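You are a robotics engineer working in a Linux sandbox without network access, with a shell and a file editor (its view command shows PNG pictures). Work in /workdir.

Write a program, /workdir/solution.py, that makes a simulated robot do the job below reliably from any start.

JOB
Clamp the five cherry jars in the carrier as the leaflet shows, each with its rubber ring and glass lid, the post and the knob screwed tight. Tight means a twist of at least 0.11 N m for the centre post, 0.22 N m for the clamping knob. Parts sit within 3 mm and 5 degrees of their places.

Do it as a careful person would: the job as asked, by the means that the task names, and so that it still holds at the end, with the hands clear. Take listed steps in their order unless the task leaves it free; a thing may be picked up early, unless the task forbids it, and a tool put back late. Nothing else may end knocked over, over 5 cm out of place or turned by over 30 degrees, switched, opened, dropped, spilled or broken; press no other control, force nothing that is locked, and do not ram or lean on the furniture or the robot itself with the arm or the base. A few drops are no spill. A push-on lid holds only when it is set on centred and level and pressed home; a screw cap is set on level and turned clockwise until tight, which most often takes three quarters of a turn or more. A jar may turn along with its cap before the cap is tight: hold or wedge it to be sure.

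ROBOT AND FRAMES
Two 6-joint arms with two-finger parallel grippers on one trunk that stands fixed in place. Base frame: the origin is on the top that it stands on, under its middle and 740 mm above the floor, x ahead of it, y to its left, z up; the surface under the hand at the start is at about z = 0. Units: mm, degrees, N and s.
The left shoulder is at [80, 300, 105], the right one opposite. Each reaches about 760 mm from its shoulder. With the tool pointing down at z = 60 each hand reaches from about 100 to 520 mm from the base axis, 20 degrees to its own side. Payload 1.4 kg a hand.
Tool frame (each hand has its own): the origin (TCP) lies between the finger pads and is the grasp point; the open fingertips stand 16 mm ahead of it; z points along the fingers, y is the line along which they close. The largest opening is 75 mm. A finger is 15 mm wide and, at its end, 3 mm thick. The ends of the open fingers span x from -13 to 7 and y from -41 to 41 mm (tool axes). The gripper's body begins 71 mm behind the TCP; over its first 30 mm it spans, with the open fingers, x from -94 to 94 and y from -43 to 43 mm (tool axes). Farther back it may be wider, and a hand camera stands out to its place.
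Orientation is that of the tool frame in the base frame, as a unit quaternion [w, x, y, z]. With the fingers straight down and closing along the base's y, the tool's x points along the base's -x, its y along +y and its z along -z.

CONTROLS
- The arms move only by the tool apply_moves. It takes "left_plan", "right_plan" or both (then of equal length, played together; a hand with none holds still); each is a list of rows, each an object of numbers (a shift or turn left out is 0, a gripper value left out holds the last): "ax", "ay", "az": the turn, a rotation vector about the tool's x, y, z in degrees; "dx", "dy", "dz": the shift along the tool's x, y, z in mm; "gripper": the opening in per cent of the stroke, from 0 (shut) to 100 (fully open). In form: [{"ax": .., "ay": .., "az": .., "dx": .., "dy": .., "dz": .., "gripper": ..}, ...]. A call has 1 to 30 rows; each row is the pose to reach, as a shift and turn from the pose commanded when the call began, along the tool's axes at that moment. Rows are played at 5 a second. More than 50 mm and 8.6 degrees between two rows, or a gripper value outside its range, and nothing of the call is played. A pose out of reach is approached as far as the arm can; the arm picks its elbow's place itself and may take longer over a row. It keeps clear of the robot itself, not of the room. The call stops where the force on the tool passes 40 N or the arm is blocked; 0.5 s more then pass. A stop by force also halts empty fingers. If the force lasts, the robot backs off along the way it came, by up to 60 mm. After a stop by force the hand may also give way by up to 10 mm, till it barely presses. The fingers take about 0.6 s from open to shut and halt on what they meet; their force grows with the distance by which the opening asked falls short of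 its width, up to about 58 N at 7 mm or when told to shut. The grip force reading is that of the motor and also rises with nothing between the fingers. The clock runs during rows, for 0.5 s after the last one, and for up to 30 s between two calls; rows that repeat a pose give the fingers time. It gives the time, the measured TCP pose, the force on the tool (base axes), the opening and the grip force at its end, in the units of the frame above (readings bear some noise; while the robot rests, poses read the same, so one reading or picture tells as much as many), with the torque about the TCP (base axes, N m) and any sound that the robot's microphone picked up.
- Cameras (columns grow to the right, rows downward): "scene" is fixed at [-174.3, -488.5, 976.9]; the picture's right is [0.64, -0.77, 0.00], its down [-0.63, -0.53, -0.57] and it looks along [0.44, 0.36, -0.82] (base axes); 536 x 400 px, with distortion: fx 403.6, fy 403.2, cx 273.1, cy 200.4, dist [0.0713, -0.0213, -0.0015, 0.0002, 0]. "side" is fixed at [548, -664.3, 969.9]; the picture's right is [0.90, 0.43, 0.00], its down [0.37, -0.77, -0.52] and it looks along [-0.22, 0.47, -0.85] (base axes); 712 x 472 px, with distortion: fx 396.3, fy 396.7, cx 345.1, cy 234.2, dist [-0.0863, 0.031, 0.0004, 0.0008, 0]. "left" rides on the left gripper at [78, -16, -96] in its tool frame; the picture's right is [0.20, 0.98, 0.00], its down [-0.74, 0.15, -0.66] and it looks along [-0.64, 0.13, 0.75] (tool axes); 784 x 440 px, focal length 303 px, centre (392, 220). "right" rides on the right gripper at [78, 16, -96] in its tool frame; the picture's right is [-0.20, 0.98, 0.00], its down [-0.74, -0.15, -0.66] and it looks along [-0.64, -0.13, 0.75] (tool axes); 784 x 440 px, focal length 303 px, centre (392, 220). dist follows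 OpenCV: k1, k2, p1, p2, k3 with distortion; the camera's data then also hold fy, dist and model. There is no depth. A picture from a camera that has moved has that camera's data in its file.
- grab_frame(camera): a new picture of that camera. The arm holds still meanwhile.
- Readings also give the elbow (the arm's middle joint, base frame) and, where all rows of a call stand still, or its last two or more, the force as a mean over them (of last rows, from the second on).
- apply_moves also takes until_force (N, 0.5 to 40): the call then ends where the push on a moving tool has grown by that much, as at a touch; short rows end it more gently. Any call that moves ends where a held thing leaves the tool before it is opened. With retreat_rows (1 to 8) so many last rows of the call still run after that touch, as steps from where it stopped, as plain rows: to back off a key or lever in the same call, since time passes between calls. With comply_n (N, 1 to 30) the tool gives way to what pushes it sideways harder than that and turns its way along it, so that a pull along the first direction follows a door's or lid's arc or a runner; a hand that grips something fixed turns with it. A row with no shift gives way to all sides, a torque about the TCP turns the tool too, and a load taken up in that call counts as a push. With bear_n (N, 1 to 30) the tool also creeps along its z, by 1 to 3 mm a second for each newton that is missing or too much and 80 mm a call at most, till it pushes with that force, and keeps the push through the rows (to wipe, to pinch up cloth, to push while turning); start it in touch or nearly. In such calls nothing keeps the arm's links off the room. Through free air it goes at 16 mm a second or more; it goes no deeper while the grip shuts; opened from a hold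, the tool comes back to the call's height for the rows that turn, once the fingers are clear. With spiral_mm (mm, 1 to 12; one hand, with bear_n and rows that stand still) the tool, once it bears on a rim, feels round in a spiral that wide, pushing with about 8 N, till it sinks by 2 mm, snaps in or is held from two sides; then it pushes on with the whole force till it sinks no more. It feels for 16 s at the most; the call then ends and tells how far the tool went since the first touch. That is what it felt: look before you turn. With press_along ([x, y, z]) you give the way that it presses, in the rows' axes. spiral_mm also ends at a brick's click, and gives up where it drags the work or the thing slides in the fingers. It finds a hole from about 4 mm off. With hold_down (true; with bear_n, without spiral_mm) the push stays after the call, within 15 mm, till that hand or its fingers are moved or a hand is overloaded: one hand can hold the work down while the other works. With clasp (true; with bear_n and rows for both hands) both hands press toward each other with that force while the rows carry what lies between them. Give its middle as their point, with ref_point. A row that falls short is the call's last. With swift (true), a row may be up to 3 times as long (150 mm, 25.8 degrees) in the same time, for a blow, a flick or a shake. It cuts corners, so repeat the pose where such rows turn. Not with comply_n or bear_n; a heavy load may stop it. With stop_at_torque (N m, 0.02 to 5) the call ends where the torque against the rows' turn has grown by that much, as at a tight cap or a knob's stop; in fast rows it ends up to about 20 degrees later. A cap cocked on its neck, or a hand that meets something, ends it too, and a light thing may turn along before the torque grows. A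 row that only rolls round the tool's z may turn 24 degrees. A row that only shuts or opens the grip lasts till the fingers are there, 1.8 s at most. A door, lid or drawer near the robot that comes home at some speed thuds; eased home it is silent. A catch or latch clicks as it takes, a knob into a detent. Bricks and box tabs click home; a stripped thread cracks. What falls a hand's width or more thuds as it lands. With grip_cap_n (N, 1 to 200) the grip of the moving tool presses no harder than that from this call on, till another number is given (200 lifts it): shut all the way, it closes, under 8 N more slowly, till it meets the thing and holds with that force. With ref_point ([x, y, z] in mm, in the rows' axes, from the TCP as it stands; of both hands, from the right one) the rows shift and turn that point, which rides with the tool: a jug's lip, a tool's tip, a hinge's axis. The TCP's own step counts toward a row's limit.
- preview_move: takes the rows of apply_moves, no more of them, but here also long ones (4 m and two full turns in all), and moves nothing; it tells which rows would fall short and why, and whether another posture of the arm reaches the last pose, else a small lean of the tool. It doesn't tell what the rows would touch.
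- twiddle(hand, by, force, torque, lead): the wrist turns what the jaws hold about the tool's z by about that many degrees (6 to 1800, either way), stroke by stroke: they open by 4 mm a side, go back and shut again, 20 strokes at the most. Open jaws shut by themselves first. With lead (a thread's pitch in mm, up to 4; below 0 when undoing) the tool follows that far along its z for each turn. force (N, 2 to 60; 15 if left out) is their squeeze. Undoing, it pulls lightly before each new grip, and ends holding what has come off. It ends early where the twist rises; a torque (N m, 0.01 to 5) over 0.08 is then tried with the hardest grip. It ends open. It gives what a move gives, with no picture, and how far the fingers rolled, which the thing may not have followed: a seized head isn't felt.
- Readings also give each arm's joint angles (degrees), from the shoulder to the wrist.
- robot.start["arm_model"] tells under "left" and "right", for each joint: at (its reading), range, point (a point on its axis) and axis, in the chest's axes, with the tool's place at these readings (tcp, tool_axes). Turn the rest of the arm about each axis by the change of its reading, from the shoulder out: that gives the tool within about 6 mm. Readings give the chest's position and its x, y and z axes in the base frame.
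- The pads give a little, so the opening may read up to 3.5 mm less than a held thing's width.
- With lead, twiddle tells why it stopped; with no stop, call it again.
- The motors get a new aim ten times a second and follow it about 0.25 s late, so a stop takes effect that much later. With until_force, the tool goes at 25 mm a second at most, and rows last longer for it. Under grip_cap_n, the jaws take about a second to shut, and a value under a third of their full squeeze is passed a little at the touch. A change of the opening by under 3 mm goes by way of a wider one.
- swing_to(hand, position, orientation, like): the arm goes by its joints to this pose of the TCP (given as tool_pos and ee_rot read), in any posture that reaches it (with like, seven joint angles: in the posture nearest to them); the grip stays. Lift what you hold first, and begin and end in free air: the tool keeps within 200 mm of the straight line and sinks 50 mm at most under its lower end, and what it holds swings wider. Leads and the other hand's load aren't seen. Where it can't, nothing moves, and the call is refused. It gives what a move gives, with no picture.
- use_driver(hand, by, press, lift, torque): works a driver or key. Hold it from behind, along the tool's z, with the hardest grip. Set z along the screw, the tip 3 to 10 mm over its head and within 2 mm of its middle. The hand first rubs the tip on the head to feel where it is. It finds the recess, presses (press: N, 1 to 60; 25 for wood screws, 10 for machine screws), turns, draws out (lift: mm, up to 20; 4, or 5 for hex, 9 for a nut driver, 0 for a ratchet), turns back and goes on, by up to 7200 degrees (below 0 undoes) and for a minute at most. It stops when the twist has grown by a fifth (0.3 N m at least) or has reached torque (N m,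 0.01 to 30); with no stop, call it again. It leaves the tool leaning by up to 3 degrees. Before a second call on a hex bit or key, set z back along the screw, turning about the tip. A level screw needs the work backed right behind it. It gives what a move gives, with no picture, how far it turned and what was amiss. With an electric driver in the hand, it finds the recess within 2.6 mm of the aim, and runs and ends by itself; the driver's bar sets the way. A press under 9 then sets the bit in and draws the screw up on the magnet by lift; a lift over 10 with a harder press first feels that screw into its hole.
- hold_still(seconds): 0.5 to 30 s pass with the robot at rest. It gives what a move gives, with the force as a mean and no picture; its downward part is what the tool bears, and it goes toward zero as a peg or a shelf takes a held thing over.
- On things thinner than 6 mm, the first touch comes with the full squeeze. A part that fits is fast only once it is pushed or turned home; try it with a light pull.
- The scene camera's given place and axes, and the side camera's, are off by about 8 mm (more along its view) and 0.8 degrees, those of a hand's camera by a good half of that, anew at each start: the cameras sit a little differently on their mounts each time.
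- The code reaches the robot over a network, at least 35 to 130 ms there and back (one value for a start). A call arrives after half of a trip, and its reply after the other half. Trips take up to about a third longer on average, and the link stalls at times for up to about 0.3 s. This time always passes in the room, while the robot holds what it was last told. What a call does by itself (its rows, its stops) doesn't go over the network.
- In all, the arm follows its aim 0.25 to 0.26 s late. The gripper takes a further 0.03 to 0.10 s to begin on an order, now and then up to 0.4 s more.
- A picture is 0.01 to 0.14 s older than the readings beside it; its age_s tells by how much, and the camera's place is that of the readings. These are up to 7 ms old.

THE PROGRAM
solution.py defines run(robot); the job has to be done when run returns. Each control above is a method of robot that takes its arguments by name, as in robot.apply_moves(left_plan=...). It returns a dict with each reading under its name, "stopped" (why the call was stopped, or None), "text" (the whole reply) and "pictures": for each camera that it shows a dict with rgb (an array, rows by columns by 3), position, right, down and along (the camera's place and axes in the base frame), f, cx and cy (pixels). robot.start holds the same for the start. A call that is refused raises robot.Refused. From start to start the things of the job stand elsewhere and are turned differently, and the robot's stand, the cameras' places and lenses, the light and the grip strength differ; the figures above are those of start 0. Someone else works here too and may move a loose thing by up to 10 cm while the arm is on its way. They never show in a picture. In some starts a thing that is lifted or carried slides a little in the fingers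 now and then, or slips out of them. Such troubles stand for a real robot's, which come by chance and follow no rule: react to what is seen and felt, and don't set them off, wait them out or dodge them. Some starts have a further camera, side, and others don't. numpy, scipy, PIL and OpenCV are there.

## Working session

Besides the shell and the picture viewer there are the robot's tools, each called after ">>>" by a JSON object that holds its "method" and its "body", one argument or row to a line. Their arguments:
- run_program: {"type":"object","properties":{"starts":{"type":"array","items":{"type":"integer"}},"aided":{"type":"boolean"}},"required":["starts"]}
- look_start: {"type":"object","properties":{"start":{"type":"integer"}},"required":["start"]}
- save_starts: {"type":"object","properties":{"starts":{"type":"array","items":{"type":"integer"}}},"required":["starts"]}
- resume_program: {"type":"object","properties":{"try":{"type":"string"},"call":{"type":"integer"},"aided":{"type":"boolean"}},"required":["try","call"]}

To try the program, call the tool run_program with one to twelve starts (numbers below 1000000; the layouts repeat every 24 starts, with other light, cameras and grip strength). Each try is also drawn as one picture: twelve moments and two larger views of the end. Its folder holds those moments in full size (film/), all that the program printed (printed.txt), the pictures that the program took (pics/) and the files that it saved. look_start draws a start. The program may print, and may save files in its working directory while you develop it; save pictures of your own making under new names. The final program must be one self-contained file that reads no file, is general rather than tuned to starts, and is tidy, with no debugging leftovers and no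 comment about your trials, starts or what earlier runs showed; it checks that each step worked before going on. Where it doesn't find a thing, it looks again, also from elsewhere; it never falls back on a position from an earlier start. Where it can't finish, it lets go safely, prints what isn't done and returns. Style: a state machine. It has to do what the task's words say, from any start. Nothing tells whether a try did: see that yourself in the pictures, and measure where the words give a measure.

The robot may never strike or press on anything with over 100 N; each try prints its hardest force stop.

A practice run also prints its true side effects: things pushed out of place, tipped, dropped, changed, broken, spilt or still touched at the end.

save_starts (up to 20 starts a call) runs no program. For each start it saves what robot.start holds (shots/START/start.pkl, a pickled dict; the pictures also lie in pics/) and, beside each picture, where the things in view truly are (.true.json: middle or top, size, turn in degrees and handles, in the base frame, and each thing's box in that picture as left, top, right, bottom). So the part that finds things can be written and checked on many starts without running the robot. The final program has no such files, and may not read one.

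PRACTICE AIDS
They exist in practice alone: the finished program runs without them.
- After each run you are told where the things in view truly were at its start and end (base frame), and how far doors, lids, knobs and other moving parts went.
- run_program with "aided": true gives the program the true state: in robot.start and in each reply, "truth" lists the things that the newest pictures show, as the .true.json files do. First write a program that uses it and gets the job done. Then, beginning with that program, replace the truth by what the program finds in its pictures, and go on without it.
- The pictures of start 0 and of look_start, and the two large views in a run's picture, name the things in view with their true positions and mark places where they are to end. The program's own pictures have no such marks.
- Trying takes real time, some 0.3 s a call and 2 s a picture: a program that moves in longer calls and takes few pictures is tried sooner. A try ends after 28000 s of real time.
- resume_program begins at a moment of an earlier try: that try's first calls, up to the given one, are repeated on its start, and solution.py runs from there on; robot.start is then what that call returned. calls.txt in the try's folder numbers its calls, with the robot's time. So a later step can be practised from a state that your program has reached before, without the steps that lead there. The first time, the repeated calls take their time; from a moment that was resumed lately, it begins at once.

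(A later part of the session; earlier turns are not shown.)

```bash
cd /workdir; cat src/g_room.py src/h_body.py
```

```text
# ---------------------------------------------------------------- keeping clear of the room

OPEN, SPILLING = 75., 22.
# Sections of a finger: place along the tool, rear edge, thickness.
FINGER_SECTIONS = [(16, -4.4, 2.8), (9, -11, 4), (2, -17, 5), (-5, -23, 6.3), (-11, -29, 7.4), (-24, -40, 12.5),
                   (-36, -53, 17.5), (-48, -70, 22.5), (-60, -94, 24.3), (-72, -94, 24.3)]
FINGER = np.array([[x, y, z] for z, rear, thick in FINGER_SECTIONS
                   for x in np.linspace(rear, 7, 2 + int((7 - rear) / 13)) for y in (0, thick)])
BODY_BALLS = np.array([[x, y, -86, 15] for x in (-78, -55, -32, -9) for y in (-32, 0, 32)]
                      + [[-44, 0, z, 36] for z in (-112, -140, -166)])
CAMERA_BALLS = np.array([[x, y, -11, 13] for x in (-12, 12) for y in (-12, 12)] + [[0, 34, -22, 11], [0, 58, -30, 11]])
# The robot's mast, and each arm's foot with the plate under it, as columns.
TRUNK = np.array([[0, 0, 50, 50], [-5, 0, 38, 110], [-30, 0, 35, 1500]]
                 + [[60, 300 * side + y, 43, 10 if y else 130] for side in (1, -1) for y in (-65, 0, 65)], float)
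# The robot keeps these balls of its right hand out of these rods (joint that carries it, two ends, radius).
GUARDED_FINGER = np.array([[-5, -1, -5, 23], [-5, 15, -57, 25], [-75, 10, -64, 29]])
GUARDED_HAND = np.array([[-58, 0, -85, 53], [90, 19, -116, 19], [63, 17, -107, 20]])
GUARDS = [(None, (60, -370, 35), (59, -225, 34), 35), (None, (60, 370, 35), (59, 225, 34), 43),
          (None, (-31, -7, 0), (-80, -17, 61), 82), (None, (-13, -1, 77), (-202, -11, 476), 34),
          (0, (-5, 0, -37), (17, 7, -6), 40), (1, (-15, 2, 7), (-36, -20, 259), 57)]
MIRRORED = {"right": np.ones(6), "left": np.array([-1., 1, 1, 1, -1, -1])}
PARKED = {hand: signs * [-45, -15, 80, 70, 0, 0] for hand, signs in MIRRORED.items()}


def hand_balls(hand):
    """Balls (centre and radius, tool frame) that cover a gripper's body and camera."""
    return np.vstack([BODY_BALLS, np.c_[apply(nominal_mount(hand), CAMERA_BALLS[:, :3]), CAMERA_BALLS[:, 3]]])


def arm_balls(arm, q):
    """Centres and radii of balls that cover an arm, fingers aside."""
    frames = arm.true_links(q)
    shoulder, elbow, wrist = (frame[..., None, :3, 3] for frame in frames[1:4])
    hand = hand_balls(arm.hand)
    along = np.array([0, .25, .5, .75, 1])[:, None]
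    centres = [apply(frames[6], hand[:, :3]), frames[4][..., None, :3, 3], elbow + (wrist - elbow) * along,
               shoulder + (elbow - shoulder) * along[2:4]]
    return np.concatenate(centres, -2), np.r_[hand[:, 3], 42, 52, 38, 38, 38, 48, 42, 42]


def to_guards(hand, qs, gap):
    """How far a hand is from where the robot would stop it for meeting its own body."""
    frames, finger = links("right", qs * MIRRORED[hand]), GUARDED_FINGER + [0, gap / 2, 0, 0]
    balls, distances = np.vstack([finger, finger * [1, -1, 1, 1], GUARDED_HAND]), []
    for joint, start, end, radius in GUARDS:
        centres = apply(frames[6] if joint is None else inv(frames[joint]) @ frames[6], balls[:, :3]) - start
        rod = np.subtract(end, start)
        along = np.clip(centres @ rod / (rod @ rod), 0, 1)
        distances.append(norm(centres - along[..., None] * rod) - balls[:, 3] - radius)
    return np.min(distances, (0, -1))


def finger_points(gap):
    return np.vstack([(FINGER + [0, gap / 2, 0]) * [1, side, 1] for side in (1, -1)])


def skin(kind):
    """Points on the rims of a kind's columns."""
    return np.array([[*(polar(radius, angle) + [x, y]), z] for x, y, radius, top in COLUMNS[kind]
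                     for angle in np.linspace(0, 360, 3 + int(radius / 2.5), endpoint=False)
                     for z in np.linspace(0, top, 1 + int(top / 30 + .75))])


def columns_of(kind, pose):
    """Upright columns (x, y, radius, top) that cover a thing at this pose."""
    if tilt_of(pose) > 12:
        points = apply(pose, skin(kind))
        return np.c_[points[:, :2], np.full(len(points), 5), points[:, 2]]
    columns = np.array(COLUMNS[kind], float)
    tops = apply(pose, columns[:, [0, 1, 3]])
    return np.c_[tops[:, :2], columns[:, 2], tops[:, 2]]


def to_columns(points, columns):
    """Distance from each point to the nearest column."""
    low, high = np.nanmin(points, (0, 1)) - 110, np.nanmax(points, (0, 1)) + 110
    near = ((columns[:, :2] + columns[:, 2:3] > low[:2]) & (columns[:, :2] - columns[:, 2:3] < high[:2])).all(1)
    x, y, radius, top = columns[near & (columns[:, 3] > low[2])].T.astype(np.float32)
    points = points.astype(np.float32)
    out = np.hypot(points[..., :1] - x, points[..., 1:2] - y) - radius
    over = points[..., 2:] - top
    return np.where((out > 0) & (over > 0), np.hypot(out, over), np.maximum(out, over)).min(-1, initial=110)


class Room:
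    """What one arm has to keep clear of while the other is parked.

    Fingers and load may touch the snug things, and then the table too.
    """

    def __init__(self, scene, arm, gap=None, snug=(), gone=(), empty=False):
        self.arm, self.snug, self.gap = arm, bool(snug), arm.gap if gap is None else gap
        self.points = finger_points(self.gap)
        load = None if empty else arm.held
        self.level = load.local if load and load.kind == "jar" else None
        if load:
            self.points = np.vstack([self.points, apply(load.local, skin(load.kind))])
        things = [thing for thing in scene.things if thing.kind in COLUMNS and thing is not arm.held and thing not in gone]
        columns = {thing: columns_of(thing.kind, thing.pose) for thing in things}
        other = scene.arms[OTHER[arm.hand]]
        self.everything = np.vstack([TRUNK, scene.rack, *columns.values()])
        self.others = np.vstack([TRUNK, scene.rack[:0 if snug else None], *[columns[thing] for thing in things if thing not in snug]])
        self.leaflet, self.wall = scene.leaflet, scene.wall()
        centres, radii = arm_balls(other, PARKED[other.hand])
        fingers = apply(other.true_pose(PARKED[other.hand]), np.array([[-10., 0, -25]]))
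        self.other_arm = np.vstack([centres, fingers]), np.r_[radii, 60]

    def to_furniture(self, points, every):
        distance = self.wall - points[..., 0]
        if self.leaflet is not None:
            distance = np.minimum(distance, to_easel(self.leaflet, points))
        centres, radii = self.other_arm
        near = norm(centres - points.mean(-2, keepdims=True)).min(0) < 450
        if near.any():
            apart = norm(points[..., ::every, None, :] - centres[near]) - radii[near] - 52
            distance[..., ::every] = np.minimum(distance[..., ::every], apart.min(-1))
        return distance

    def clearance(self, qs):
        """Least distance to anything for each set of joint angles; far below zero beyond the joints' range."""
        qs = np.reshape(qs, (-1, 6))
        result, valid = np.full(len(qs), -99.), joint_room(qs) > 0
        if valid.any():
            centres, radii = arm_balls(self.arm, qs[valid])
            body = np.minimum.reduce([to_columns(centres, self.everything), centres[..., 2],
                                      self.to_furniture(centres, 1)]) - radii
            points = apply(self.arm.true_pose(qs[valid]), self.points)
            tips = np.minimum.reduce([to_columns(points, self.others), points[..., 2] + 50 * self.snug,
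                                      self.to_furniture(points, 3)])
            result[valid] = np.minimum.reduce([body.min(1), tips.min(1), to_guards(self.arm.hand, qs[valid], self.gap) + 1])
        return result

    def levelled(self, qs):
        """The same postures, but with a held jar as upright as the joints allow."""
        if self.level is None:
            return qs
        load = self.arm.true_pose(qs) @ self.level
        level = self.arm.joints_for(shift(*load[:, :3, 3].T) @ turn(Z, yaw_of(load)) @ inv(self.level))
        return np.clip(np.where(np.isfinite(level).all(1, keepdims=True), level, qs), Q_LOW + 1.5, Q_HIGH - 1.5)

    def slant(self, qs):
        """Tilt of a held jar."""
        return np.zeros(len(qs)) if self.level is None else tilt_of(self.arm.true_pose(qs) @ self.level)

    def headroom(self, qs, ends):
        """Height of fingers and load over a jar that might stand anywhere but near the ends of the way."""
        poses = self.arm.true_pose(qs)
        away = norm(poses[:, None, :2, 3] - self.arm.true_pose(ends)[:, :2, 3]).min(1)
        return apply(poses, self.points)[..., 2].min(1) + 15 - np.clip(away - 30, 0, HEIGHT["jar"])

    def line(self, a, b):
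        qs = np.linspace(a, b, 3 + int(effort(a, b) / 14))
        qs[1:-1] = self.levelled(qs[1:-1])
        return qs

    def vias(self, a, b, count):
        """Postures to pass through: above and beside both ends, and high ones between them."""
        rng = np.random.default_rng(count)
        steps = np.array([[0, 0, z] for z in (15, 35, 60, 95)]
                         + [[*polar(r, angle), z] for angle in range(0, 360, 45) for r, z in ((60, 10), (110, 45))])
        near = [self.arm.joints_for(shift(*steps.T) @ self.arm.true_pose(q)) for q in (a, b)]
        between = a + (b - a) * rng.uniform(0, 1, (count, 1)) + rng.normal(0, 1, (count, 6)) * [14, 16, 14, 14, 10, 20]
        between = np.clip(between - [0, 12, 0, 4, 0, 0], Q_LOW + 4, Q_HIGH - 4)
        qs = np.vstack(near + [self.levelled(between)])
        clear = self.clearance(qs) * (joint_room(qs) > 1) * (self.slant(qs) < SPILLING)
        return qs[(clear > 15) | (clear > 3) & (np.arange(len(qs)) < 2 * len(steps))]

    def price(self, qs, ends, least):
        """What a straight piece of way costs in length and risk; inf if it is not clear."""
        clear, slant = self.clearance(qs), self.slant(qs)
        if clear[1:-1].min() < least or slant[1:-1].max() > SPILLING:
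            return np.inf
        risk = 12 * np.exp(-np.maximum(clear, 0) / 9) + 2 * ramp(self.headroom(qs, ends), 35, 0) + (slant / 8) ** 2
        return effort(qs[0], qs[-1]) * (1 + risk.mean()) + 25

    def route(self, a, b):
        """Postures from a to b with as much room as a short way allows, or None.

        Pieces are priced only as needed, and those not yet priced look less and less promising.
        """
        least = min(5, *(self.clearance([a, b]) - 1.5))
        for count in (30, 120):
            nodes = np.vstack([a, b, self.vias(a, b, count)])
            hopes = effort(nodes[:, None], nodes[None]) * 1.25 + 25
            prices = np.full_like(hopes, np.nan)
            for tries in range(4 * count):
                costs = np.where(np.isnan(prices), hopes * (1 + tries / 40), prices)
                total, previous = dijkstra(costs, indices=1, return_predecessors=True)
                if not np.isfinite(total[0]):
                    break
                path = [0]
                while path[-1] != 1:
                    path.append(previous[path[-1]])
                pieces = {(i, j): self.line(nodes[i], nodes[j]) for i, j in zip(path, path[1:])}
                fresh = [piece for piece in pieces if np.isnan(prices[piece])]
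                if not fresh:
                    return np.vstack([a] + [qs[1:] for qs in pieces.values()])
                for i, j in fresh:
                    prices[i, j] = prices[j, i] = self.price(pieces[i, j], nodes[:2], least)
        return None


def effort(a, b):
    """About how far the hand's parts travel between two postures."""
    return norm((a - b) * [7, 7, 6, 4, 3, 2])


# ---------------------------------------------------------------- moving

ROW_KEYS = ("dx", "dy", "dz", "ax", "ay", "az")


class Trouble(Exception):
    """A step did not go as planned."""


def paced(hand, qs, steps):
    """Rows along a run of postures, each at most its step (mm) long, with a gentle start and end."""
    if not np.isfinite(qs).all():
        raise Trouble("a pose is out of reach")
    poses = forward(hand, qs)
    moves = vector_of(inv(poses[:-1]) @ poses[1:])
    steps = np.broadcast_to(steps, len(qs))
    lengths = np.maximum(norm(moves[:, :3]), 5.6 * norm(moves[:, 3:])) / np.minimum(steps[:-1], steps[1:])
    along = np.r_[0, np.cumsum(lengths + 1e-6)]
    weights = np.ones(int(along[-1]) + 3)
    weights[[0, -2, -1]] = .5, .5, 0
    stops = np.cumsum(weights) / weights.sum() * along[-1]
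    return np.stack([np.interp(stops, along, joint) for joint in qs.T], 1)


class Body:
    """The robot's controls, in terms of where the tools truly are."""

    def __init__(self, robot, scene):
        self.robot, self.scene = robot, scene
        self.take(robot.start)

    def take(self, reply):
        self.reply = reply
        for hand, arm in self.scene.arms.items():
            read = shift(*reply[hand + "_tool_pos"])
            read[:3, :3] = Rotation.from_quat(np.roll(reply[hand + "_ee_rot"], -1)).as_matrix()
            arm.moved_to(inverse(hand, read))
            arm.gap, arm.bears = reply[hand + "_finger_gap"], reply[hand + "_force"][2]
        return reply

    def attempt(self, arm, qs, gap=None, **options):
        """Play one row for each posture and return why that was stopped, if it was.

        The rows count from the measured pose, which takes out any lasting lag of the soft joints.
        """
        aim = forward(arm.hand, arm.q)
        for start in range(0, len(qs), 30):
            poses = forward(arm.hand, qs[start:start + 30])
            rows = [dict(zip(ROW_KEYS, map(float, step))) for step in vector_of(inv(aim) @ poses)]
            if gap is not None:
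                rows = [dict(row, gripper=min(100 * gap / OPEN, 100.)) for row in rows]
            try:
                reply = self.take(self.robot.apply_moves(**{arm.hand + "_plan": rows}, **options))
            except self.robot.Refused as refusal:
                raise Trouble(f"a move was refused: {refusal}")
            if reply["stopped"]:
                return reply["stopped"]
            aim = poses[-1]
            if "out of reach" in reply["text"] and norm(difference(forward(arm.hand, arm.q), aim)[:3]) > 4:
                arm.barred = np.vstack([arm.barred, qs[-1]])
                return "the arm falls short of a pose"
        return None

    def play(self, arm, qs, gap=None, **options):
        stopped = self.attempt(arm, qs, gap, **options)
        if stopped:
            raise Trouble(stopped)

    def glide(self, arm, pose, step=15.):
        """Move the tool in a straight line."""
        start = arm.pose
        way = difference(pose, start)
        qs = arm.joints_for(np.array([nudged(start, part * way) for part in np.linspace(0, 1, 9)]))
        self.play(arm, paced(arm.hand, qs, step))

    def settle(self, arm, pose, within, tries=2):
        """Correct the tool's place while the readings put it more than so many mm off."""
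        for _ in range(tries):
            if norm(difference(pose, arm.pose)[:3]) > within:
                self.glide(arm, pose)

    def sweep(self, arm, goal):
        """Go straight to a posture, high above the table."""
        self.play(arm, paced(arm.hand, np.linspace(arm.q, goal, 20), 44))

    def travel(self, arm, goal, short=0., gap=None):
        """Go to a posture by a clear way, or stop so far short of it."""
        room = Room(self.scene, arm, gap=max(gap or 0, arm.gap))
        qs = room.route(arm.q, goal) if np.isfinite(goal).all() else None
        if qs is None:
            raise Trouble("there is no clear way")
        if short:
            left = norm(forward(arm.hand, qs)[:, :3, 3] - forward(arm.hand, goal)[:3, 3]) + effort(qs, goal) / 4
            qs = qs[:max(np.argmax(left < 1.25 * short), 1)]
        if len(qs) > 1:
            self.play(arm, paced(arm.hand, qs, np.clip(room.clearance(qs), 10, 30 if arm.held else 42)), gap)

    def rise(self, arm, height):
        """Go up as far as may be, leaning within the plane of the fingers where the joints need that."""
        leans = turn(Y, np.array([0.] if arm.held else [0, 7, -7, 14, -14, 22, -22]))
        ends = (shift(z=height * np.array([1, .75, .5, .25]))[:, None] @ arm.pose @ leans).reshape(-1, 4, 4)
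        qs, room = arm.joints_for(ends), Room(self.scene, arm)
        fine = (joint_room(qs) > 1) & (room.clearance(qs) > min(room.clearance(arm.q)[0] - 3, 3))
        fine = fine if fine.any() else joint_room(qs) > 0
        if fine.any():
            self.glide(arm, ends[fine.argmax()], 9)

    def grip(self, arm, gap, force=200.):
        self.attempt(arm, np.tile(arm.q, (2, 1)), gap, grip_cap_n=force)

    def shoot(self, arm):
        return self.robot.grab_frame(camera=arm.hand)["pictures"][arm.hand]["rgb"]
```

```bash
cd /workdir; cat src/i_grasp.py; cat dev/hook.py
```

```text
# ---------------------------------------------------------------- choosing grasps

class Grip(NamedTuple):
    width: float    # of the part between the pads
    tip: float      # height of the lowest fingertip over the part's underside
    depth: float    # where along the fingers the part's axis crosses the pads
    force: float
    over: float     # height of the hand above its grasp before it comes down
    lift: float     # straight up after the grasp
    mouth: float    # height above its place at which the part first meets what it fits on


GRIPS = {"post": Grip(18.5, 55, 3, 200, 25, 26, 8.7),
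         "jar": Grip(56, 36, 4, 40, 48, 25, 14),
         "ring": Grip(5.5, -.8, 14.5, 10, 25, 20, 8),
         "lid": Grip(56.6, 2.5, 11, 25, 28, 20, 7),
         "star": Grip(27, 8, 8, 40, 32, 20, 37.4),
         "washer": Grip(24, 2, 11.5, 25, 28, 20, 18),
         "knob": Grip(35.5, 10, 8, 40, 30, 20, 9.5)}
HOVER, ASKEW = 6., 4.5
YAW_STEP = 7.2
YAWS, PITCHES = np.arange(0, 360, YAW_STEP), np.array([-35., -28, -20, -10, 0, 8, 16, 24, 31, 38, 45, 52])
# A ring is held by its wall, and hooked over a jar's neck at a slant.
WALL, SLANT, NECK = 25.75, 8., 10.


class Place(NamedTuple):
    """Where a part is to be put, in the frame of its holder (None for a halfway stop on the table)."""
    holder: Thing
    local: np.ndarray

    @property
    def pose(self):
        return self.local if self.holder is None else self.holder.pose @ self.local


class Plan(NamedTuple):
    merit: float
    arm: Arm
    thing: Thing
    grasp: np.ndarray
    place: Place


def grasp_of(kind, yaw, pitch, aside=0.):
    """Tool pose in a part's frame: the pads stay upright while the hand leans forward by pitch."""
    grip, (cosine, sine) = GRIPS[kind], polar(1, pitch)
    ahead = .06 * pitch
    height = grip.tip + (16 - grip.depth) * cosine + np.maximum((7 - ahead) * sine, (-4.4 - ahead) * sine)
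    return turn(Z, yaw) @ shift(0, aside, height) @ turn(Y, -pitch) @ DOWN @ shift(-ahead, 0, -grip.depth)


def all_grasps(kind):
    """Table of grasps, with a column for each yaw."""
    return np.vstack([grasp_of(kind, *np.meshgrid(YAWS, PITCHES), aside) for aside in ((WALL, -WALL) if kind == "ring" else (0,))])


def fingertip(grasps):
    return apply(grasps, np.array([[0, 0, 15.]]))[..., 0, :]


def steadiness(kind):
    """Upright grasps are the surest."""
    return 1 / (1 + (tilt_of(all_grasps(kind) @ DOWN) / 35) ** 2)


def yaw_merits(kind):
    """The fingers go on the post's flats, and well away from a ring's tab, which should stay in view."""
    if kind == "ring":
        away = np.abs(bearing(fingertip(all_grasps(kind))))
        hidden = (apply(inv(all_grasps(kind)), TAB_SPOTS[:, :3])[..., 0].mean(-1) < 0) & (away < 165)
        return (away > 36) * (1 - .1 * (away < 140)) * (1 - .2 * hidden)
    return 1 - .5 * (np.abs(wrap(YAWS - 30, 60)) > 12) * (kind == "post")


def landing(kind, place, grasps):
    """Tool poses that leave a part at a place; a ring's far side hangs low while the fingers are just over the neck."""
    if kind != "ring" or place.holder is None:
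        return place.pose @ grasps
    towards = turn(Z, bearing(fingertip(grasps)))
    slanted = towards @ shift(WALL) @ turn(Y, -SLANT) @ shift(-WALL) @ inv(towards) @ grasps
    return place.pose @ shift(z=NECK - apply(slanted, finger_points(GRIPS[kind].width))[..., 2].min(-1)) @ slanted


def turns_of(kind):
    """The turns with which a part is equally right in its place."""
    return {"ring": YAWS[:1], "star": YAWS[::10]}.get(kind, YAWS)


def approach_gap(kind):
    return min(GRIPS[kind].width + (14 if kind == "ring" else 24), OPEN)


def release_gap(kind):
    return GRIPS[kind].width + 10


def resting(pose):
    """The pose in which a thing is grasped: upright, unless it is clearly askew."""
    return pose if tilt_of(pose) > ASKEW else upright(pose[:3, 3], yaw_of(pose))


def merits(room, tools, heights):
    """How well, from 0 to 1, the arm fits at each tool pose and so far above it."""
    qs = room.arm.joints_for(shift(z=np.array(heights, float))[:, None] @ tools.reshape(-1, 4, 4))
    slack = joint_room(qs).min(0)
    result, reached = np.zeros(len(slack)), (slack > 1.5) & (effort(qs[..., None, :], room.arm.barred) > 35).all((0, 2))
    if reached.any():
        clear = room.clearance(qs[:, reached]).reshape(len(heights), -1).min(0)
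        result[reached] = (clear > 1.5) * (1 - np.exp(-np.abs(clear) / 8)) * (1 - np.exp(-slack[reached] / 4))
    return result.reshape(tools.shape[:-2])


def room_at(scene, arm, thing, pose, gap):
    """The room around a hand that takes or leaves a thing at a pose."""
    snug = [other for other in scene.things
            if other is thing or other.parent is not thing and norm((other.at - pose[:3, 3])[:2]) < 15]
    return Room(scene, arm, gap, snug, gone=[thing], empty=True)


def pick_merits(scene, arm, thing, pose):
    grip, room = GRIPS[thing.kind], room_at(scene, arm, thing, pose, approach_gap(thing.kind))
    tools = resting(pose) @ all_grasps(thing.kind)
    return merits(room, tools, (0, grip.lift, grip.over)) * (fingertip(tools)[..., 2] >= np.percentile(fingertip(tools)[..., 2], 70) if thing.kind == "ring" and tilt_of(pose) > ASKEW else 1)


def place_merits(scene, arm, thing, place, grasps):
    top = HOVER + 2 + GRIPS[thing.kind].mouth * (place.holder is not None)
    room = room_at(scene, arm, thing, place.pose, release_gap(thing.kind))
    return merits(room, landing(thing.kind, place, grasps), (0, top / 2, top))


def best_turn(kind, table):
    """A table of grasp merits at a place, given that the part may be turned as suits the grasp."""
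    return np.max([np.roll(table, -round(angle / YAW_STEP), 1) for angle in turns_of(kind)], 0)


def best_plan(table, arm, thing, place):
    index = np.unravel_index(table.argmax(), table.shape)
    return Plan(table[index], arm, thing, all_grasps(thing.kind)[index], place)


def free_spots(scene, thing, target):
    """A few bare spots on the table that suit the arms nearest to a thing and to its target."""
    grid = np.reshape(np.meshgrid(np.arange(130., 450, 20), np.arange(-460., 461, 20), [0.]), (3, -1)).T
    columns = np.vstack([TRUNK, scene.rack] + [columns_of(other.kind, other.pose) for other in scene.things if other is not thing])
    room = np.minimum(to_columns(grid[None], columns)[0], to_easel(scene.leaflet, grid)) - RADIUS[thing.kind]
    cost = 400 * np.exp(-room / 25)
    for point in (thing.at, target):
        base = min(map(base_of, SIDE), key=lambda base: norm(base - point))
        cost += np.abs(norm((grid - base)[:, :2]) - 300)
    for _ in range(4):
        best = cost.argmin()
        if room[best] > 12:
            yield grid[best]
        cost[norm(grid - grid[best]) < 90] = np.inf


def relay_plan(scene, thing, picks, seats):
    """The best way to bring a thing to a spot on the table from where it can go on to its place."""
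    kind, plans = thing.kind, []
    for spot in free_spots(scene, thing, scene.one("carrier").at):
        there = {arm: pick_merits(scene, arm, thing, upright(spot)) for arm in picks}
        for steps, yaw in enumerate(YAWS[:len(YAWS) // len(turns_of(kind))]):
            turned = {arm: np.roll(table, -steps, 1) for arm, table in there.items()}
            onward = max((turned[arm] * yaw_merits(kind) * seats[arm]).max() for arm in seats)
            plans += [best_plan(picks[arm] * best_turn(kind, turned[arm]) * steadiness(kind) ** .2 * onward * (.1 if kind == "post" else .55),
                                arm, thing, Place(None, upright(spot, yaw))) for arm in picks]
    return plans


def plan_for(scene, things, places):
    """Arm, thing and grasp for the hardest of some places, or None."""
    kind, arms = things[0].kind, scene.arms.values()
    choices = [{arm: steadiness(kind) * best_turn(kind, place_merits(scene, arm, things[0], place, all_grasps(kind)))
                for arm in arms} for place in places]
    place, seats = min(zip(places, choices), key=lambda choice: max(table.max() for table in choice[1].values()))
    picks = {thing: {arm: pick_merits(scene, arm, thing, thing.pose) * yaw_merits(kind) for arm in arms} for thing in things}
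    plans = [best_plan(picks[thing][arm] * seats[arm], arm, thing, place) for thing in things for arm in arms]
    if max(plan.merit for plan in plans) < .5:
        thing = max(things, key=lambda thing: max((table * steadiness(kind)).max() for table in picks[thing].values()))
        plans += relay_plan(scene, thing, picks[thing], seats)
    plan = max(plans, key=lambda plan: plan.merit)
    return plan if plan.merit > 0 else None


def halfway_stop(scene, arm, thing):
    """The best spot on the table to put a thing down as it is held, or None."""
    places = [Place(None, upright(spot, yaw)) for spot in free_spots(scene, thing, scene.one("carrier").at) for yaw in YAWS[::5]]
    worth = [place_merits(scene, arm, thing, place, inv(thing.local)) for place in places]
    return places[np.argmax(worth)] if any(worth) else None


def lookout(scene, spot, yaw):
    """Arm and posture that show a spot on the table from above, if may be with the hand at this yaw."""
    tools = shift(*spot) @ all_grasps("jar") @ shift(z=-130)
    liking = steadiness("jar") * (2 + np.cos(np.radians(YAWS - yaw)))
    tables = {arm: merits(Room(scene, arm), tools, [0]) * liking for arm in scene.arms.values()}
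    arm = max(tables, key=lambda arm: tables[arm].max())
    return arm, arm.joints_for(tools.reshape(-1, 4, 4)[tables[arm].argmax()])


class Stroke(NamedTuple):
    """How an arm turns a part on the spot: its grasp, and the hand's yaws at which a stroke may begin and end."""
    merit: float
    arm: Arm
    grasp: np.ndarray
    first: float
    last: float


def stroke_for(scene, thing):
    """The arm and lean that give the longest stroke."""
    kind, strokes = thing.kind, []
    for arm in scene.arms.values():
        room = room_at(scene, arm, thing, thing.pose, release_gap(kind) + 4)
        table = merits(room, upright(thing.at) @ all_grasps(kind), (-2 * (kind == "knob"), 0))
        entry = merits(room, upright(thing.at) @ all_grasps(kind), (GRIPS[kind].over * .6,)) > 0
        for steps in range(3, 28):
            window = np.min([np.roll(table, step, 1) for step in range(steps + 1)], 0) * entry
            worth = np.minimum(window, .45) * steadiness(kind) * (steps if kind == "knob" else min(steps, 9) + steps / 2)
            pitch, yaw = np.unravel_index(worth.argmax(), worth.shape)
            strokes.append(Stroke(worth.max(), arm, grasp_of(kind, 0., PITCHES[pitch]), YAWS[yaw], YAWS[yaw] - steps * YAW_STEP))
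    return max(strokes, key=lambda stroke: stroke.merit)


# ================= DEV HOOKS =================
import pickle, time, os, io, traceback, gzip
np.set_printoptions(precision=1, suppress=True, linewidth=170)
class _P(pickle.Pickler):
    def persistent_id(s, o):
        if isinstance(o, type) and o.__name__ in ('Scene','Belief','Arm','Thing','Body','Job','Plan','Place','Grip','State','Stroke') : return o.__name__
        if isinstance(o, Counted): return 'ROBOT'
class _U(pickle.Unpickler):
    def persistent_load(s, n): return globals().get(n)
def dump(o, f):
    with open(f, 'wb') as h: _P(h).dump(o)
def undump(f): return _U(open(f, 'rb')).load()
Thing.placed = Thing.strayed = False; Job.twisted = []; Arm.bears = 0.; Arm.barred = np.zeros((0, 6))
JOB = None; VERBOSE = 1
def fmt(v, d=1): return '[' + ' '.join(f'{x:.{d}f}' for x in np.ravel(v)) + ']'
def rel():
    j = JOB
    if j is None or j.arm is None or j.thing is None or j.thing not in j.scene.things: return ''
    if j.statename in ('approach', 'grasp') and j.arm.held is None: return 'hand' + fmt(difference(j.arm.pose, j.taking()))
    if j.statename in ('straddle', 'tighten', 'twist'):
        if j.stroke is None: return ''
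        c = j.thing.parent; d = inv(upright(j.thing.at)) @ j.arm.pose @ inv(j.stroke.grasp)
        return f'hand{fmt(d[:3, 3])} yaw {yaw_of(d):.0f} z {j.thing.local[2, 3]:.1f} carrier{fmt([*c.at[:2], yaw_of(c.pose)])}'
    if j.place is None or j.statename == 'search': return ''
    T = inv(j.place.pose) @ j.thing.pose
    return 'rel' + fmt(T[:3, 3]) + f' tilt {tilt_of(T):.1f} yaw {yaw_of(T):.0f}'
class Counted:
    def __init__(s, r, n=0): s.r = r; s.n = n; s.start = r.start; s.Refused = r.Refused; s.last = r.start; s.log = []; s.truth = r.start.get('truth'); s.kw = None
    def __getattr__(s, k):
        f = getattr(s.r, k)
        def g(**kw):
            out = f(**kw); s.n += 1
            if k != 'grab_frame': s.last = out; s.kw = kw
            s.truth = out.get('truth') or s.truth
            s.log.append((s.n, k, kw, {a: b for a, b in out.items() if a != 'pictures'}))
            return out
        return g
def _wrap_epoch(name):
    f = getattr(Thing, name)
    def g(s, *a, **k):
        s.epoch = getattr(s, 'epoch', 0) + 1; s.uid = getattr(s, 'uid', None) or time.time_ns()
        return f(s, *a, **k)
    setattr(Thing, name, g)
_wrap_epoch('put'); _wrap_epoch('loosen')
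def note(*a):
    with open('trace.txt', 'a') as f: print(*a, file=f)
_take = Body.take
def take(s, r):
    out = _take(s, r)
    if JOB is not None and JOB.arm is not None and getattr(s.robot, 'kw', None):
        h = JOB.arm.hand; kw = s.robot.kw; s.robot.kw = None
        more = ' | '.join(l for l in r['text'].split('\n') if not l.startswith(('left_', 'right_', 'chest', 'time', 'stopped', 'left joints', 'right joints', 'truth')))
        note(' ', s.robot.n, f"{len(kw.get(h + '_plan', []))}r", rel(), 'F' + fmt(r[h + '_force'], 0), f"Tz {r[h + '_ft_torque'][2]:.2f} gap {r[h + '_finger_gap']:.1f}/{r[h + '_gripper_force']:.0f}",
             *[k for k in kw if k not in (h + '_plan', 'grip_cap_n')], ('STOP ' + r['stopped'][:110]) if r['stopped'] else '', more[:200])
    return out
Body.take = take
_picture_of = Scene.picture_of
def picture_of(s, arm, shot):
    if JOB is not None and s.leaflet is not None:
        small = cv2.imencode('.png', shot, [cv2.IMWRITE_PNG_COMPRESSION, 1])[1]
        dump((s, arm.hand, small, JOB.statename + ' ' + (JOB.thing.kind if JOB.thing else '')), f'look{JOB.body.robot.n:04d}.pkl')
    return _picture_of(s, arm, shot)
Scene.picture_of = picture_of
_look = Job.look
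def look(s, *a, **k):
    out = _look(s, *a, **k)
    t = s.thing
    note(' ', s.body.robot.n, 'LOOK', 'seen' if t is not None and t.seen else 'UNSEEN', *['STRAYED-' + u.kind for u in s.scene.things if u.strayed], rel(), ''.join(u.kind[0].upper() if u.placed else u.kind[0] for u in s.scene.things if u.seen), 'inhand' + fmt(vector_of(t.local @ s.grasp_pose)) if t is not None and t is s.arm.held else '')
    return out
Job.look = look
_step = Job.step
STOP = lambda job, state: job.body.robot.n > getattr(job, 'n0', 0) + 1250
def step(s, state):
    global JOB
    JOB = s; s.statename = state.value; n = s.body.robot.n
    if state.value != 'survey':
        dump((s, n, state.value), f'ck{n:04d}_{state.value}.pkl')
        if STOP(s, state): note('STOPPED AT', n, state.value); return None
    t = s.thing
    more = ''
    if state.value in ('tighten', 'twist'): more = f"{s.arm.hand} pitch {np.degrees(np.arccos(-s.stroke.grasp[2, 2])):.0f} {s.stroke.first:.0f}..{s.stroke.last:.0f}"
    if state.value == 'approach':
        g = s.grasp_pose; more = f"{s.arm.hand} at {fmt(t.at, 0)} pitch {np.degrees(np.arccos(-g[2, 2])):.0f} -> {'SPOT' if s.place.holder is None else ''}{fmt(s.place.pose[:3, 3], 0)}"
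    note(n, state.value.upper(), t.kind if t and state.value != 'choose' else '', more, f"t={s.body.reply['time']:.0f} cpu={time.process_time():.0f}")
    try:
        out = _step(s, state)
        if state.value == 'check' and s.place.holder is not None: note('OFFSET', t.seen, fmt(offset_of(t, s.place)), truth_of(t.kind if t.kind != 'jar' else 'cherry'))
        if state.value == 'twist': note('OFFSET twist', round(yaw_of(s.twisted[-1].local)), round(yaw_of(s.twisted[-1].pose)), truth_of('ring'))
        return out
    except Trouble as e: note('TROUBLE', e); raise
Job.step = step
def truth_of(kind):
    return ' '.join(f"{fmt(t['centre'], 0)}y{t['yaw']:.0f}t{t['tilt']:.0f}" for t in JOB.body.robot.truth or [] if kind in t['name'] and norm(np.array(t['centre'][:2]) - JOB.thing.at[:2]) < 30)
def launch(robot, ck=None, state=None, prepare=None):
    if ck is None: job, state = Job(Counted(robot)), State.SURVEY
    else:
        job, n, name = undump('/workdir/runs/' + ck); job.body.robot = Counted(robot, n); job.body.take(robot.start); state = State(state or name)
    job.n0 = job.body.robot.n
    if prepare: prepare(job)
    try: job.run(state)
    except Exception: note(traceback.format_exc()); print(traceback.format_exc()[-600:])
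    finally: pickle.dump(job.body.robot.log, open('log.pkl', 'wb'))
_print = print; _count = [0]
def print(*a, **k):
    if 'file' in k or __name__ == '__main__': return _print(*a, **k)
    _count[0] += 1
    if _count[0] < 8 or 'Not done' in str(a[0]): _print(*a, **k)
def run(robot): launch(robot)
```

```bash
cd /workdir; cat src/j_job.py
```

```text
# ---------------------------------------------------------------- the job

# The leaflet's steps, with the height of each part on its holder.
STEPS = {"post": 6.3, "jar": 8., "ring": 65.5, "lid": 67.5, "star": 88.6, "washer": 112.4, "knob": 122.4}
# For the screwed parts: the twist to reach, and the height above their places under which the thread has begun.
TORQUES, THREADS = {"post": .18, "knob": .33}, {"post": 7.2, "knob": 9.2}
SURVEY = np.array([(25, -12, 78, 70, 0, 0), (22, 0, 95, 80, -45, 90), (0, 15, 75, 82, -45, 90), (-6, -16, 104, 83, 10, 85),
                   (-30, 8, 85, 82, -45, 90), (-58, -3, 95, 83, -42, 90), (-88, 12, 72, 82, -40, 105),
                   (-45, -18, 104, 83, -10, -85), (-6, 15, 78, 81, 44, -105)], float)
LOOKOUTS = [(x, y) for y in (0, 200, -200, 400, -400) for x in (220, 400)] + [(120, 140), (120, -140)]
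PATIENCE, PECKS, TURNS = 90, 6, 10


def places_for(scene, kind):
    """The places of a kind that are still empty."""
    carrier, raised = scene.one("carrier"), shift(z=STEPS[kind])
    if kind == "jar":
        places = [Place(carrier, raised @ turn(Z, angle) @ shift(POCKET_RADIUS)) for angle in FIVE]
    else:
        places = [Place(holder, raised) for holder in (scene.all("jar") if kind in ("ring", "lid") else [carrier])]
    return [place for place in places
            if not any(thing.placed and norm(thing.at - place.pose[:3, 3]) < 20 for thing in scene.all(kind))]


def offset_of(thing, place):
    """How far a thing is from its place: sideways, above, in tilt and in the turn that counts."""
    local = inv(place.pose) @ thing.pose
    period = 360 / len(turns_of(thing.kind))
    return np.array([norm(local[:2, 3]), local[2, 3], tilt_of(local), abs(wrap(yaw_of(local), period)) * (period > YAW_STEP)])


def sits(thing, place):
    """Whether a part is in its place, or for a screwed part on its thread."""
    limits = [3, 3 + THREADS.get(thing.kind, 0), 5, 180 if thing.kind == "ring" else 4.5]
    return thing.parent is place.holder and thing.credit > .5 and (np.abs(offset_of(thing, place)) < limits).all()


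def doubt_of(thing):
    """Covariance of a step that a thing may have made unnoticed."""
    kind, yaw = thing.kind, 10 * bool(PERIOD[thing.kind])
    if isinstance(thing.parent, Arm):
        pads = adjoint(inv(thing.local) @ shift(z=GRIPS[kind].depth))
        sigma = [1.5, .4, 1.5, 1, 2 if kind == "knob" else 5, 4 if kind == "ring" else 1]
        return pads @ np.diag(np.square(sigma)) @ pads.T + np.diag([0, 0, 3. ** 2, 0, 0, 0])
    if thing.parent is None:
        return thing.noise(np.add(flat(7, yaw), [0, 0, 2, 3, 3, 0] if kind == "ring" else 0))
    return thing.noise([0, 0, 1, 0, 0, yaw] if thing.placed else [2.5, 2.5, 3, 6, 6, yaw])


class State(Enum):
    SURVEY = "survey"
    CHOOSE = "choose"
    SEARCH = "search"
    APPROACH = "approach"
    GRASP = "grasp"
    CARRY = "carry"
    SEAT = "seat"
    HOOK = "hook"
    RELEASE = "release"
    CHECK = "check"
    STRADDLE = "straddle"
    TIGHTEN = "tighten"
    TWIST = "twist"
    RECOVER = "recover"
    FINISH = "finish"


class Job:
    """The state machine: each state's method does its step and returns the next state."""

    def __init__(self, robot):
        self.scene = Scene()
        self.body = Body(robot, self.scene)
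        self.arm = self.thing = self.grasp_pose = self.place = self.stroke = None
        self.turn, self.patience, self.mishaps, self.searches = 0., PATIENCE, 0, 0
        self.tight, self.twisted = set(), []

    def run(self, state=State.SURVEY):
        while state:
            self.patience -= 1
            try:
                state = self.step(state)
            except Trouble as trouble:
                print(f"Trouble in the step '{state.value}': {trouble}")
                state = None if state is State.FINISH else State.RECOVER if self.patience > -30 else State.FINISH
        for kind in STEPS:
            if not self.scene.one("carrier") or places_for(self.scene, kind) or kind in TORQUES.keys() - self.tight:
                print(f"Not done: {kind}")

    def step(self, state):
        return getattr(self, state.value)()

    # ------------------------------------------------------------ shared moves

    def use(self, arm):
        """Make an arm the working one; the other is parked."""
        if self.arm not in (arm, None):
            self.body.travel(self.arm, PARKED[self.arm.hand])
        self.arm = arm

    def look(self, *wanted):
        """Take a picture with the working arm; wanted things are also sought a little off their places."""
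        arm, scene = self.arm, self.scene
        picture = scene.picture_of(arm, self.body.shoot(arm))
        scene.follow(arm, picture, {thing: doubt_of(thing) for thing in wanted if thing})
        scene.refind(arm, picture)

    def holds(self):
        """Whether the gap between the fingers is that of the part."""
        width = GRIPS[self.thing.kind].width
        return max(width - 5, 2) < self.arm.gap < width + 3

    def watch(self):
        """Look at the held part and at the carrier."""
        self.look(self.thing, self.scene.one("carrier"))
        if not self.holds():
            raise Trouble(f"the {self.thing.kind} is not in the hand")

    def taking(self, height=0.):
        """Tool pose for the planned grasp, or so far above it."""
        return shift(z=height) @ resting(self.thing.pose) @ self.grasp_pose

    def placing(self, height=0.):
        """Tool pose that has the held thing in its place, or so far above it."""
        return shift(z=height) @ landing(self.thing.kind, self.place, turn(Z, self.turn) @ inv(self.thing.local))

    def highest(self, pose_at, low, high):
        """The posture at the greatest height that leaves the arm some room."""
        qs = self.arm.joints_for(pose_at(np.linspace(high, low, 6)))
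        room = np.minimum(joint_room(qs), Room(self.scene, self.arm).clearance(qs) / 2)
        return qs[np.argmax(room > min(3, room.max() - .01))]

    def lower(self, aim, heights):
        """Go down by stages to these heights over aim, till something is in the way; returns how far short the hand stayed."""
        arm, bore = self.arm, self.arm.bears
        for stage, height in enumerate(heights):
            self.body.glide(arm, shift(z=height - heights[stage - 1]) @ arm.pose if stage else shift(z=height) @ aim, 4)
            short = arm.pose[2, 3] - aim[2, 3] - height
            if short + (arm.bears - bore) / 2 > 3.5:
                break
        return max(short, 0)

    @property
    def mouth(self):
        return GRIPS[self.thing.kind].mouth * (self.place.holder is not None)

    # ------------------------------------------------------------ states

    def survey(self):
        scene, body, shots = self.scene, self.body, []
        for hand, arm in scene.arms.items():
            body.sweep(arm, np.array([arm.q[0], -5, 72, 70, 0, 0]))
            body.sweep(arm, PARKED[hand])
        for hand, arm in scene.arms.items():
            for q in SURVEY:
                body.sweep(arm, MIRRORED[hand] * q)
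                shots.append((arm, arm.q, body.shoot(arm)))
            body.sweep(arm, PARKED[hand])
        frontal = shots[::len(SURVEY)]
        scene.survey([shot for i, shot in enumerate(shots) if i % len(SURVEY)] + frontal)
        body.take(body.reply)
        return State.CHOOSE

    def choose(self):
        """Find the first step that is not done, and a way to do it."""
        scene = self.scene
        if self.patience < 0:
            return State.FINISH
        if scene.one("stand") and not scene.one("post"):
            scene.add("post", shift(z=7), [.7, .7, .5, 1, 1, 17], scene.one("stand")).credit = 1
        self.thing = scene.one("carrier")
        if self.thing is None or scene.missed("carrier"):
            return State.SEARCH
        for kind in STEPS:
            for thing, place in product(scene.all(kind), places_for(scene, kind)):
                if sits(thing, place):
                    thing.placed, self.patience, self.searches = True, PATIENCE, 0
            places = places_for(scene, kind)
            if places:
                break
            if kind in TORQUES and kind not in self.tight:
                self.thing = scene.one(kind)
                return State.STRADDLE
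            if kind == "ring" and not any(lid.placed for lid in scene.all("lid")):
                for ring in scene.all(kind):
                    if ring.placed and abs(yaw_of(ring.local)) > 3.5 and self.twisted.count(ring) < 3:
                        self.twisted.append(ring)
                        self.thing = ring.parent
                        return State.STRADDLE
        else:
            return State.FINISH
        things = [thing for thing in scene.all(kind) if not thing.placed and thing not in scene.missed(kind)]
        if not things:
            self.thing = next(iter(scene.missed(kind)), None)
            return State.SEARCH
        for thing in things:
            if any(thing.parent is place.holder for place in places):
                things, places = [thing], [min(places, key=lambda place: offset_of(thing, place)[0])]
                break
        plan = plan_for(scene, things, places)
        if plan is None:
            self.thing = things[0]
            return State.SEARCH
        self.use(plan.arm)
        self.thing, self.grasp_pose, self.place = plan.thing, plan.grasp, plan.place
        return State.APPROACH

    def search(self):
        """Look from one more place: round where the thing was last, then all over the table."""
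        spots = LOOKOUTS
        if self.thing:
            spots = [self.thing.at[:2] + polar(60 * bool(i), 120 * i) for i in range(4)] + spots
        arm, posture = lookout(self.scene, spots[self.searches % len(spots)], 137 * self.searches)
        self.searches += 1
        self.use(arm)
        self.body.travel(arm, posture)
        self.look(self.thing)
        return State.CHOOSE

    def approach(self):
        thing, planned = self.thing, self.thing.pose
        over = GRIPS[thing.kind].over
        for short in (90, 0):
            self.body.travel(self.arm, self.highest(self.taking, over, over + 15), short, approach_gap(thing.kind))
            self.look(thing)
            change = difference(thing.pose, planned)
            if thing.credit < .5 or norm(change[:3]) > 12 or abs(change[5]) > 12:
                return State.CHOOSE
        return State.GRASP

    def grasp(self):
        body, arm, thing, grip = self.body, self.arm, self.thing, GRIPS[self.thing.kind]
        planned = thing.at
        for height in (grip.over / 2.5, 0):
            body.glide(arm, self.taking(height), 8)
            self.look(thing)
            if thing.credit < .5 or norm(thing.at - planned) > 8:
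                raise Trouble(f"the {thing.kind} is not where it was")
        body.settle(arm, self.taking(), 1.3)
        body.grip(arm, 0, grip.force)
        if not self.holds():
            raise Trouble(f"the fingers missed the {thing.kind}")
        local = inv(arm.pose) @ thing.pose
        local[1, 3] += .8 * (inv(self.grasp_pose)[1, 3] - local[1, 3])
        thing.put(local, [2.5, .8, .8, 2, 1.5, 6] if thing.kind == "ring" else [1, .4, .8, .7, 1.5, 5 * bool(PERIOD[thing.kind])], arm)
        arm.held, self.mishaps = thing, 0
        body.rise(arm, grip.lift)
        self.watch()
        return State.CARRY

    def carry(self):
        body, arm, thing, place = self.body, self.arm, self.thing, self.place
        hover, planned, turns = self.mouth + HOVER, place.pose, turns_of(thing.kind)
        table = place_merits(self.scene, arm, thing, place, turn(Z, turns) @ inv(thing.local))
        if not table.any():
            raise Trouble(f"the {thing.kind} cannot be put down as it is held")
        self.turn = turns[table.argmax()]
        for short in (90, 0):
            body.travel(arm, self.highest(self.placing, hover, hover + 20), short)
            self.watch()
            if norm(place.pose[:3, 3] - planned[:3, 3]) > 12:
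                return State.CARRY
        body.glide(arm, self.placing(hover), 6)
        self.watch()
        return State.HOOK if thing.kind == "ring" and self.mouth else State.SEAT

    def hook(self):
        """Lower a ring with its far side round the neck, and draw it back against the glass."""
        body, arm = self.body, self.arm
        outward = (fingertip(self.placing()) - self.place.pose[:3, 3]) / WALL * [1, 1, 0]
        body.glide(arm, shift(*-1.2 * outward) @ self.placing(4), 4)
        self.watch()
        body.glide(arm, shift(*-1.2 * outward) @ self.placing(.3), 3)
        body.glide(arm, shift(*1.3 * outward) @ self.placing(), 2)
        return State.RELEASE

    def seat(self):
        """Lower the part; where it lands on a rim or jams, lift it, aim anew and try again."""
        body, arm, thing, place, mouth = self.body, self.arm, self.thing, self.place, self.mouth
        screwed = mouth and thing.kind in THREADS
        heights = [mouth - 4] if screwed else np.linspace(-1.5, mouth - 3.5, 1 + int((mouth + 2) / 4.5))[::-1]
        for peck in range(PECKS):
            aside = shift(*polar(.7 * (peck > 1), 137 * peck))
            body.glide(arm, aside @ self.placing(mouth + 2), 4)
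            body.settle(arm, aside @ self.placing(mouth + 2), .9, 1)
            short = self.lower(aside @ self.placing(), heights)
            self.watch()
            sideways, above, tilt, _ = offset_of(thing, place)
            if screwed:
                down = above + max(sideways - 1, 0) < THREADS[thing.kind] + .1 * peck
            else:
                down = above < min(mouth / 2 or 8, 6) and (sideways < 3 or not mouth)
            if down and tilt < 4 and not thing.strayed:
                if short > 2 and not screwed:
                    body.glide(arm, shift(z=short - 1) @ arm.pose)
                return State.RELEASE
            body.glide(arm, shift(z=short + max(mouth + 4 - above, 3)) @ arm.pose, 5)
            self.watch()
        raise Trouble(f"the {thing.kind} does not go on")

    def release(self):
        body, arm, thing, place = self.body, self.arm, self.thing, self.place
        body.grip(arm, release_gap(thing.kind))
        local, yaw_sigma = inv(place.pose) @ thing.pose, 3 * bool(PERIOD[thing.kind])
        if place.holder is None:
            at, sigma = [*local[:2, 3], 0], flat(2, yaw_sigma)
        elif thing.kind in THREADS:
            at, sigma = [0, 0, local[2, 3]], [.1, .1, 1, .2, .2, yaw_sigma]
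        else:
            at, sigma = [0, 0, 0], [.6, .6, .4, .2, .2, yaw_sigma]
        thing.put(place.local @ upright(at, yaw_of(local) * bool(PERIOD[thing.kind])), sigma, place.holder)
        arm.held = None
        body.rise(arm, GRIPS[thing.kind].over)
        return State.CHECK

    def check(self):
        """See where the part has come to rest."""
        self.look(self.thing)
        if not self.thing.seen:
            self.body.rise(self.arm, 35)
            self.look(self.thing)
        return State.CHOOSE

    def turning(self, yaw, height=0.):
        """Tool pose at a yaw about the part that is turned, or so far above it."""
        return shift(z=height) @ upright(self.thing.at) @ turn(Z, yaw) @ self.stroke.grasp

    def first_yaw(self):
        """Where the next stroke begins: as far back as may be, on the post's flats, or midway for a jar."""
        first = self.stroke.first
        if self.thing.kind == "jar":
            return (first + self.stroke.last) / 2
        return first - (first - yaw_of(self.thing.pose) - 30) % 60 * (self.thing.kind == "post")

    def straddle(self):
        body, thing = self.body, self.thing
        self.stroke = stroke_for(self.scene, thing)
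        if self.stroke.merit <= 0:
            raise Trouble(f"no hand can turn the {thing.kind}")
        self.use(self.stroke.arm)
        over, yaw = GRIPS[thing.kind].over, self.first_yaw()
        body.travel(self.arm, self.highest(lambda height: self.turning(yaw, height), .6 * over, over + 10), 0, approach_gap(thing.kind))
        self.look(thing)
        body.glide(self.arm, self.turning(yaw, 5), 8)
        self.look(thing)
        return State.TIGHTEN if thing.kind in TORQUES else State.TWIST

    def swing(self, start, end, press, step):
        """Rows that take the hand round the part."""
        return paced(self.arm.hand, self.arm.joints_for(self.turning(np.linspace(start, end, 25), -press)), step)

    def tighten(self):
        """Stroke by stroke, till the twist rises again at once in a fresh grip."""
        body, arm, thing, kind = self.body, self.arm, self.thing, self.thing.kind
        risen, yaw, total = False, self.first_yaw(), 0
        while total < 360 * TURNS:
            body.glide(arm, self.turning(yaw))
            body.settle(arm, self.turning(yaw), 2, 1)
            body.grip(arm, 0, 40)
            if abs(arm.gap - GRIPS[kind].width) > 4:
                raise Trouble(f"the fingers missed the {kind}")
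            before = yaw_of(arm.pose @ inv(self.stroke.grasp))
            rows = self.swing(yaw, self.stroke.last, 1.5, 12 if risen else 40)
            stopped = body.attempt(arm, rows, stop_at_torque=TORQUES[kind])
            turned = (before - yaw_of(arm.pose @ inv(self.stroke.grasp)) + 30) % 360 - 30
            total += max(turned, 45)
            thing.local = thing.local @ turn(Z, -turned)
            thing.loosen([0, 0, .4, 0, 0, 5 * bool(PERIOD[kind])])
            thing.parent.loosen(flat(1, .7))
            body.grip(arm, release_gap(kind))
            self.look(thing, thing.parent)
            again, risen = risen and turned < 25, "torque" in (stopped or "")
            if risen and again and thing.local[2, 3] < STEPS[kind] + 4:
                self.tight.add(kind)
                self.patience = PATIENCE
                body.rise(arm, GRIPS[kind].over)
                return State.CHOOSE
            reached, yaw = yaw - turned, self.first_yaw()
            body.play(arm, self.swing(reached, yaw, 0, 40))
        self.patience -= 30
        raise Trouble(f"the {kind} does not get tight")

    def twist(self):
        """Turn a jar in its pocket till its ring's tab points outward."""
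        body, arm, ring, yaw = self.body, self.arm, self.twisted[-1], self.first_yaw()
        body.glide(arm, self.turning(yaw))
        body.settle(arm, self.turning(yaw), 1.3)
        body.grip(arm, 0, 20)
        before = yaw_of(arm.pose @ inv(self.stroke.grasp))
        body.play(arm, self.swing(yaw, np.clip(yaw - yaw_of(ring.local), self.stroke.last, self.stroke.first), 0, 15))
        ring.local = turn(Z, yaw_of(arm.pose @ inv(self.stroke.grasp)) - before) @ ring.local
        ring.loosen(flat(.3, 2))
        body.grip(arm, release_gap("jar"))
        body.rise(arm, GRIPS["jar"].over)
        self.look(ring)
        return State.CHOOSE

    def recover(self):
        """Get clear; go on with the part if it is still in the hand, else let go and see how things stand."""
        body, arm, thing = self.body, self.arm, self.thing
        if arm is None:
            return State.FINISH
        self.mishaps += 1
        if arm.held and self.holds():
            body.rise(arm, self.mouth + 12 if offset_of(thing, self.place)[0] < 20 else 12)
            self.look(thing)
            if self.mishaps > 1 or self.patience < 0:
                self.place = halfway_stop(self.scene, arm, thing) or self.place
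            return State.CARRY
        body.grip(arm, arm.gap + 10)
        if arm.held:
            arm.held, thing.credit = None, 0
            thing.put(upright([*thing.at[:2], 0], yaw_of(thing.pose)), unplaced(thing.kind))
        body.rise(arm, 45)
        self.look()
        return State.CHOOSE

    def finish(self):
        """Set down what is still held, and leave the hands clear."""
        body, arm = self.body, self.arm
        if arm and arm.held:
            way = arm.joints_for(shift(z=np.linspace(0, -arm.held.at[2] - 5, 20)) @ arm.pose)
            body.attempt(arm, paced(arm.hand, np.vstack([arm.q, way[joint_room(way) > 0]]), 5), until_force=10)
            body.grip(arm, arm.gap + 10)
            arm.held.put(arm.held.pose, flat(5))
            arm.held = None
            body.rise(arm, 60)
        self.use(None)


def run(robot):
    Job(robot).run()
```

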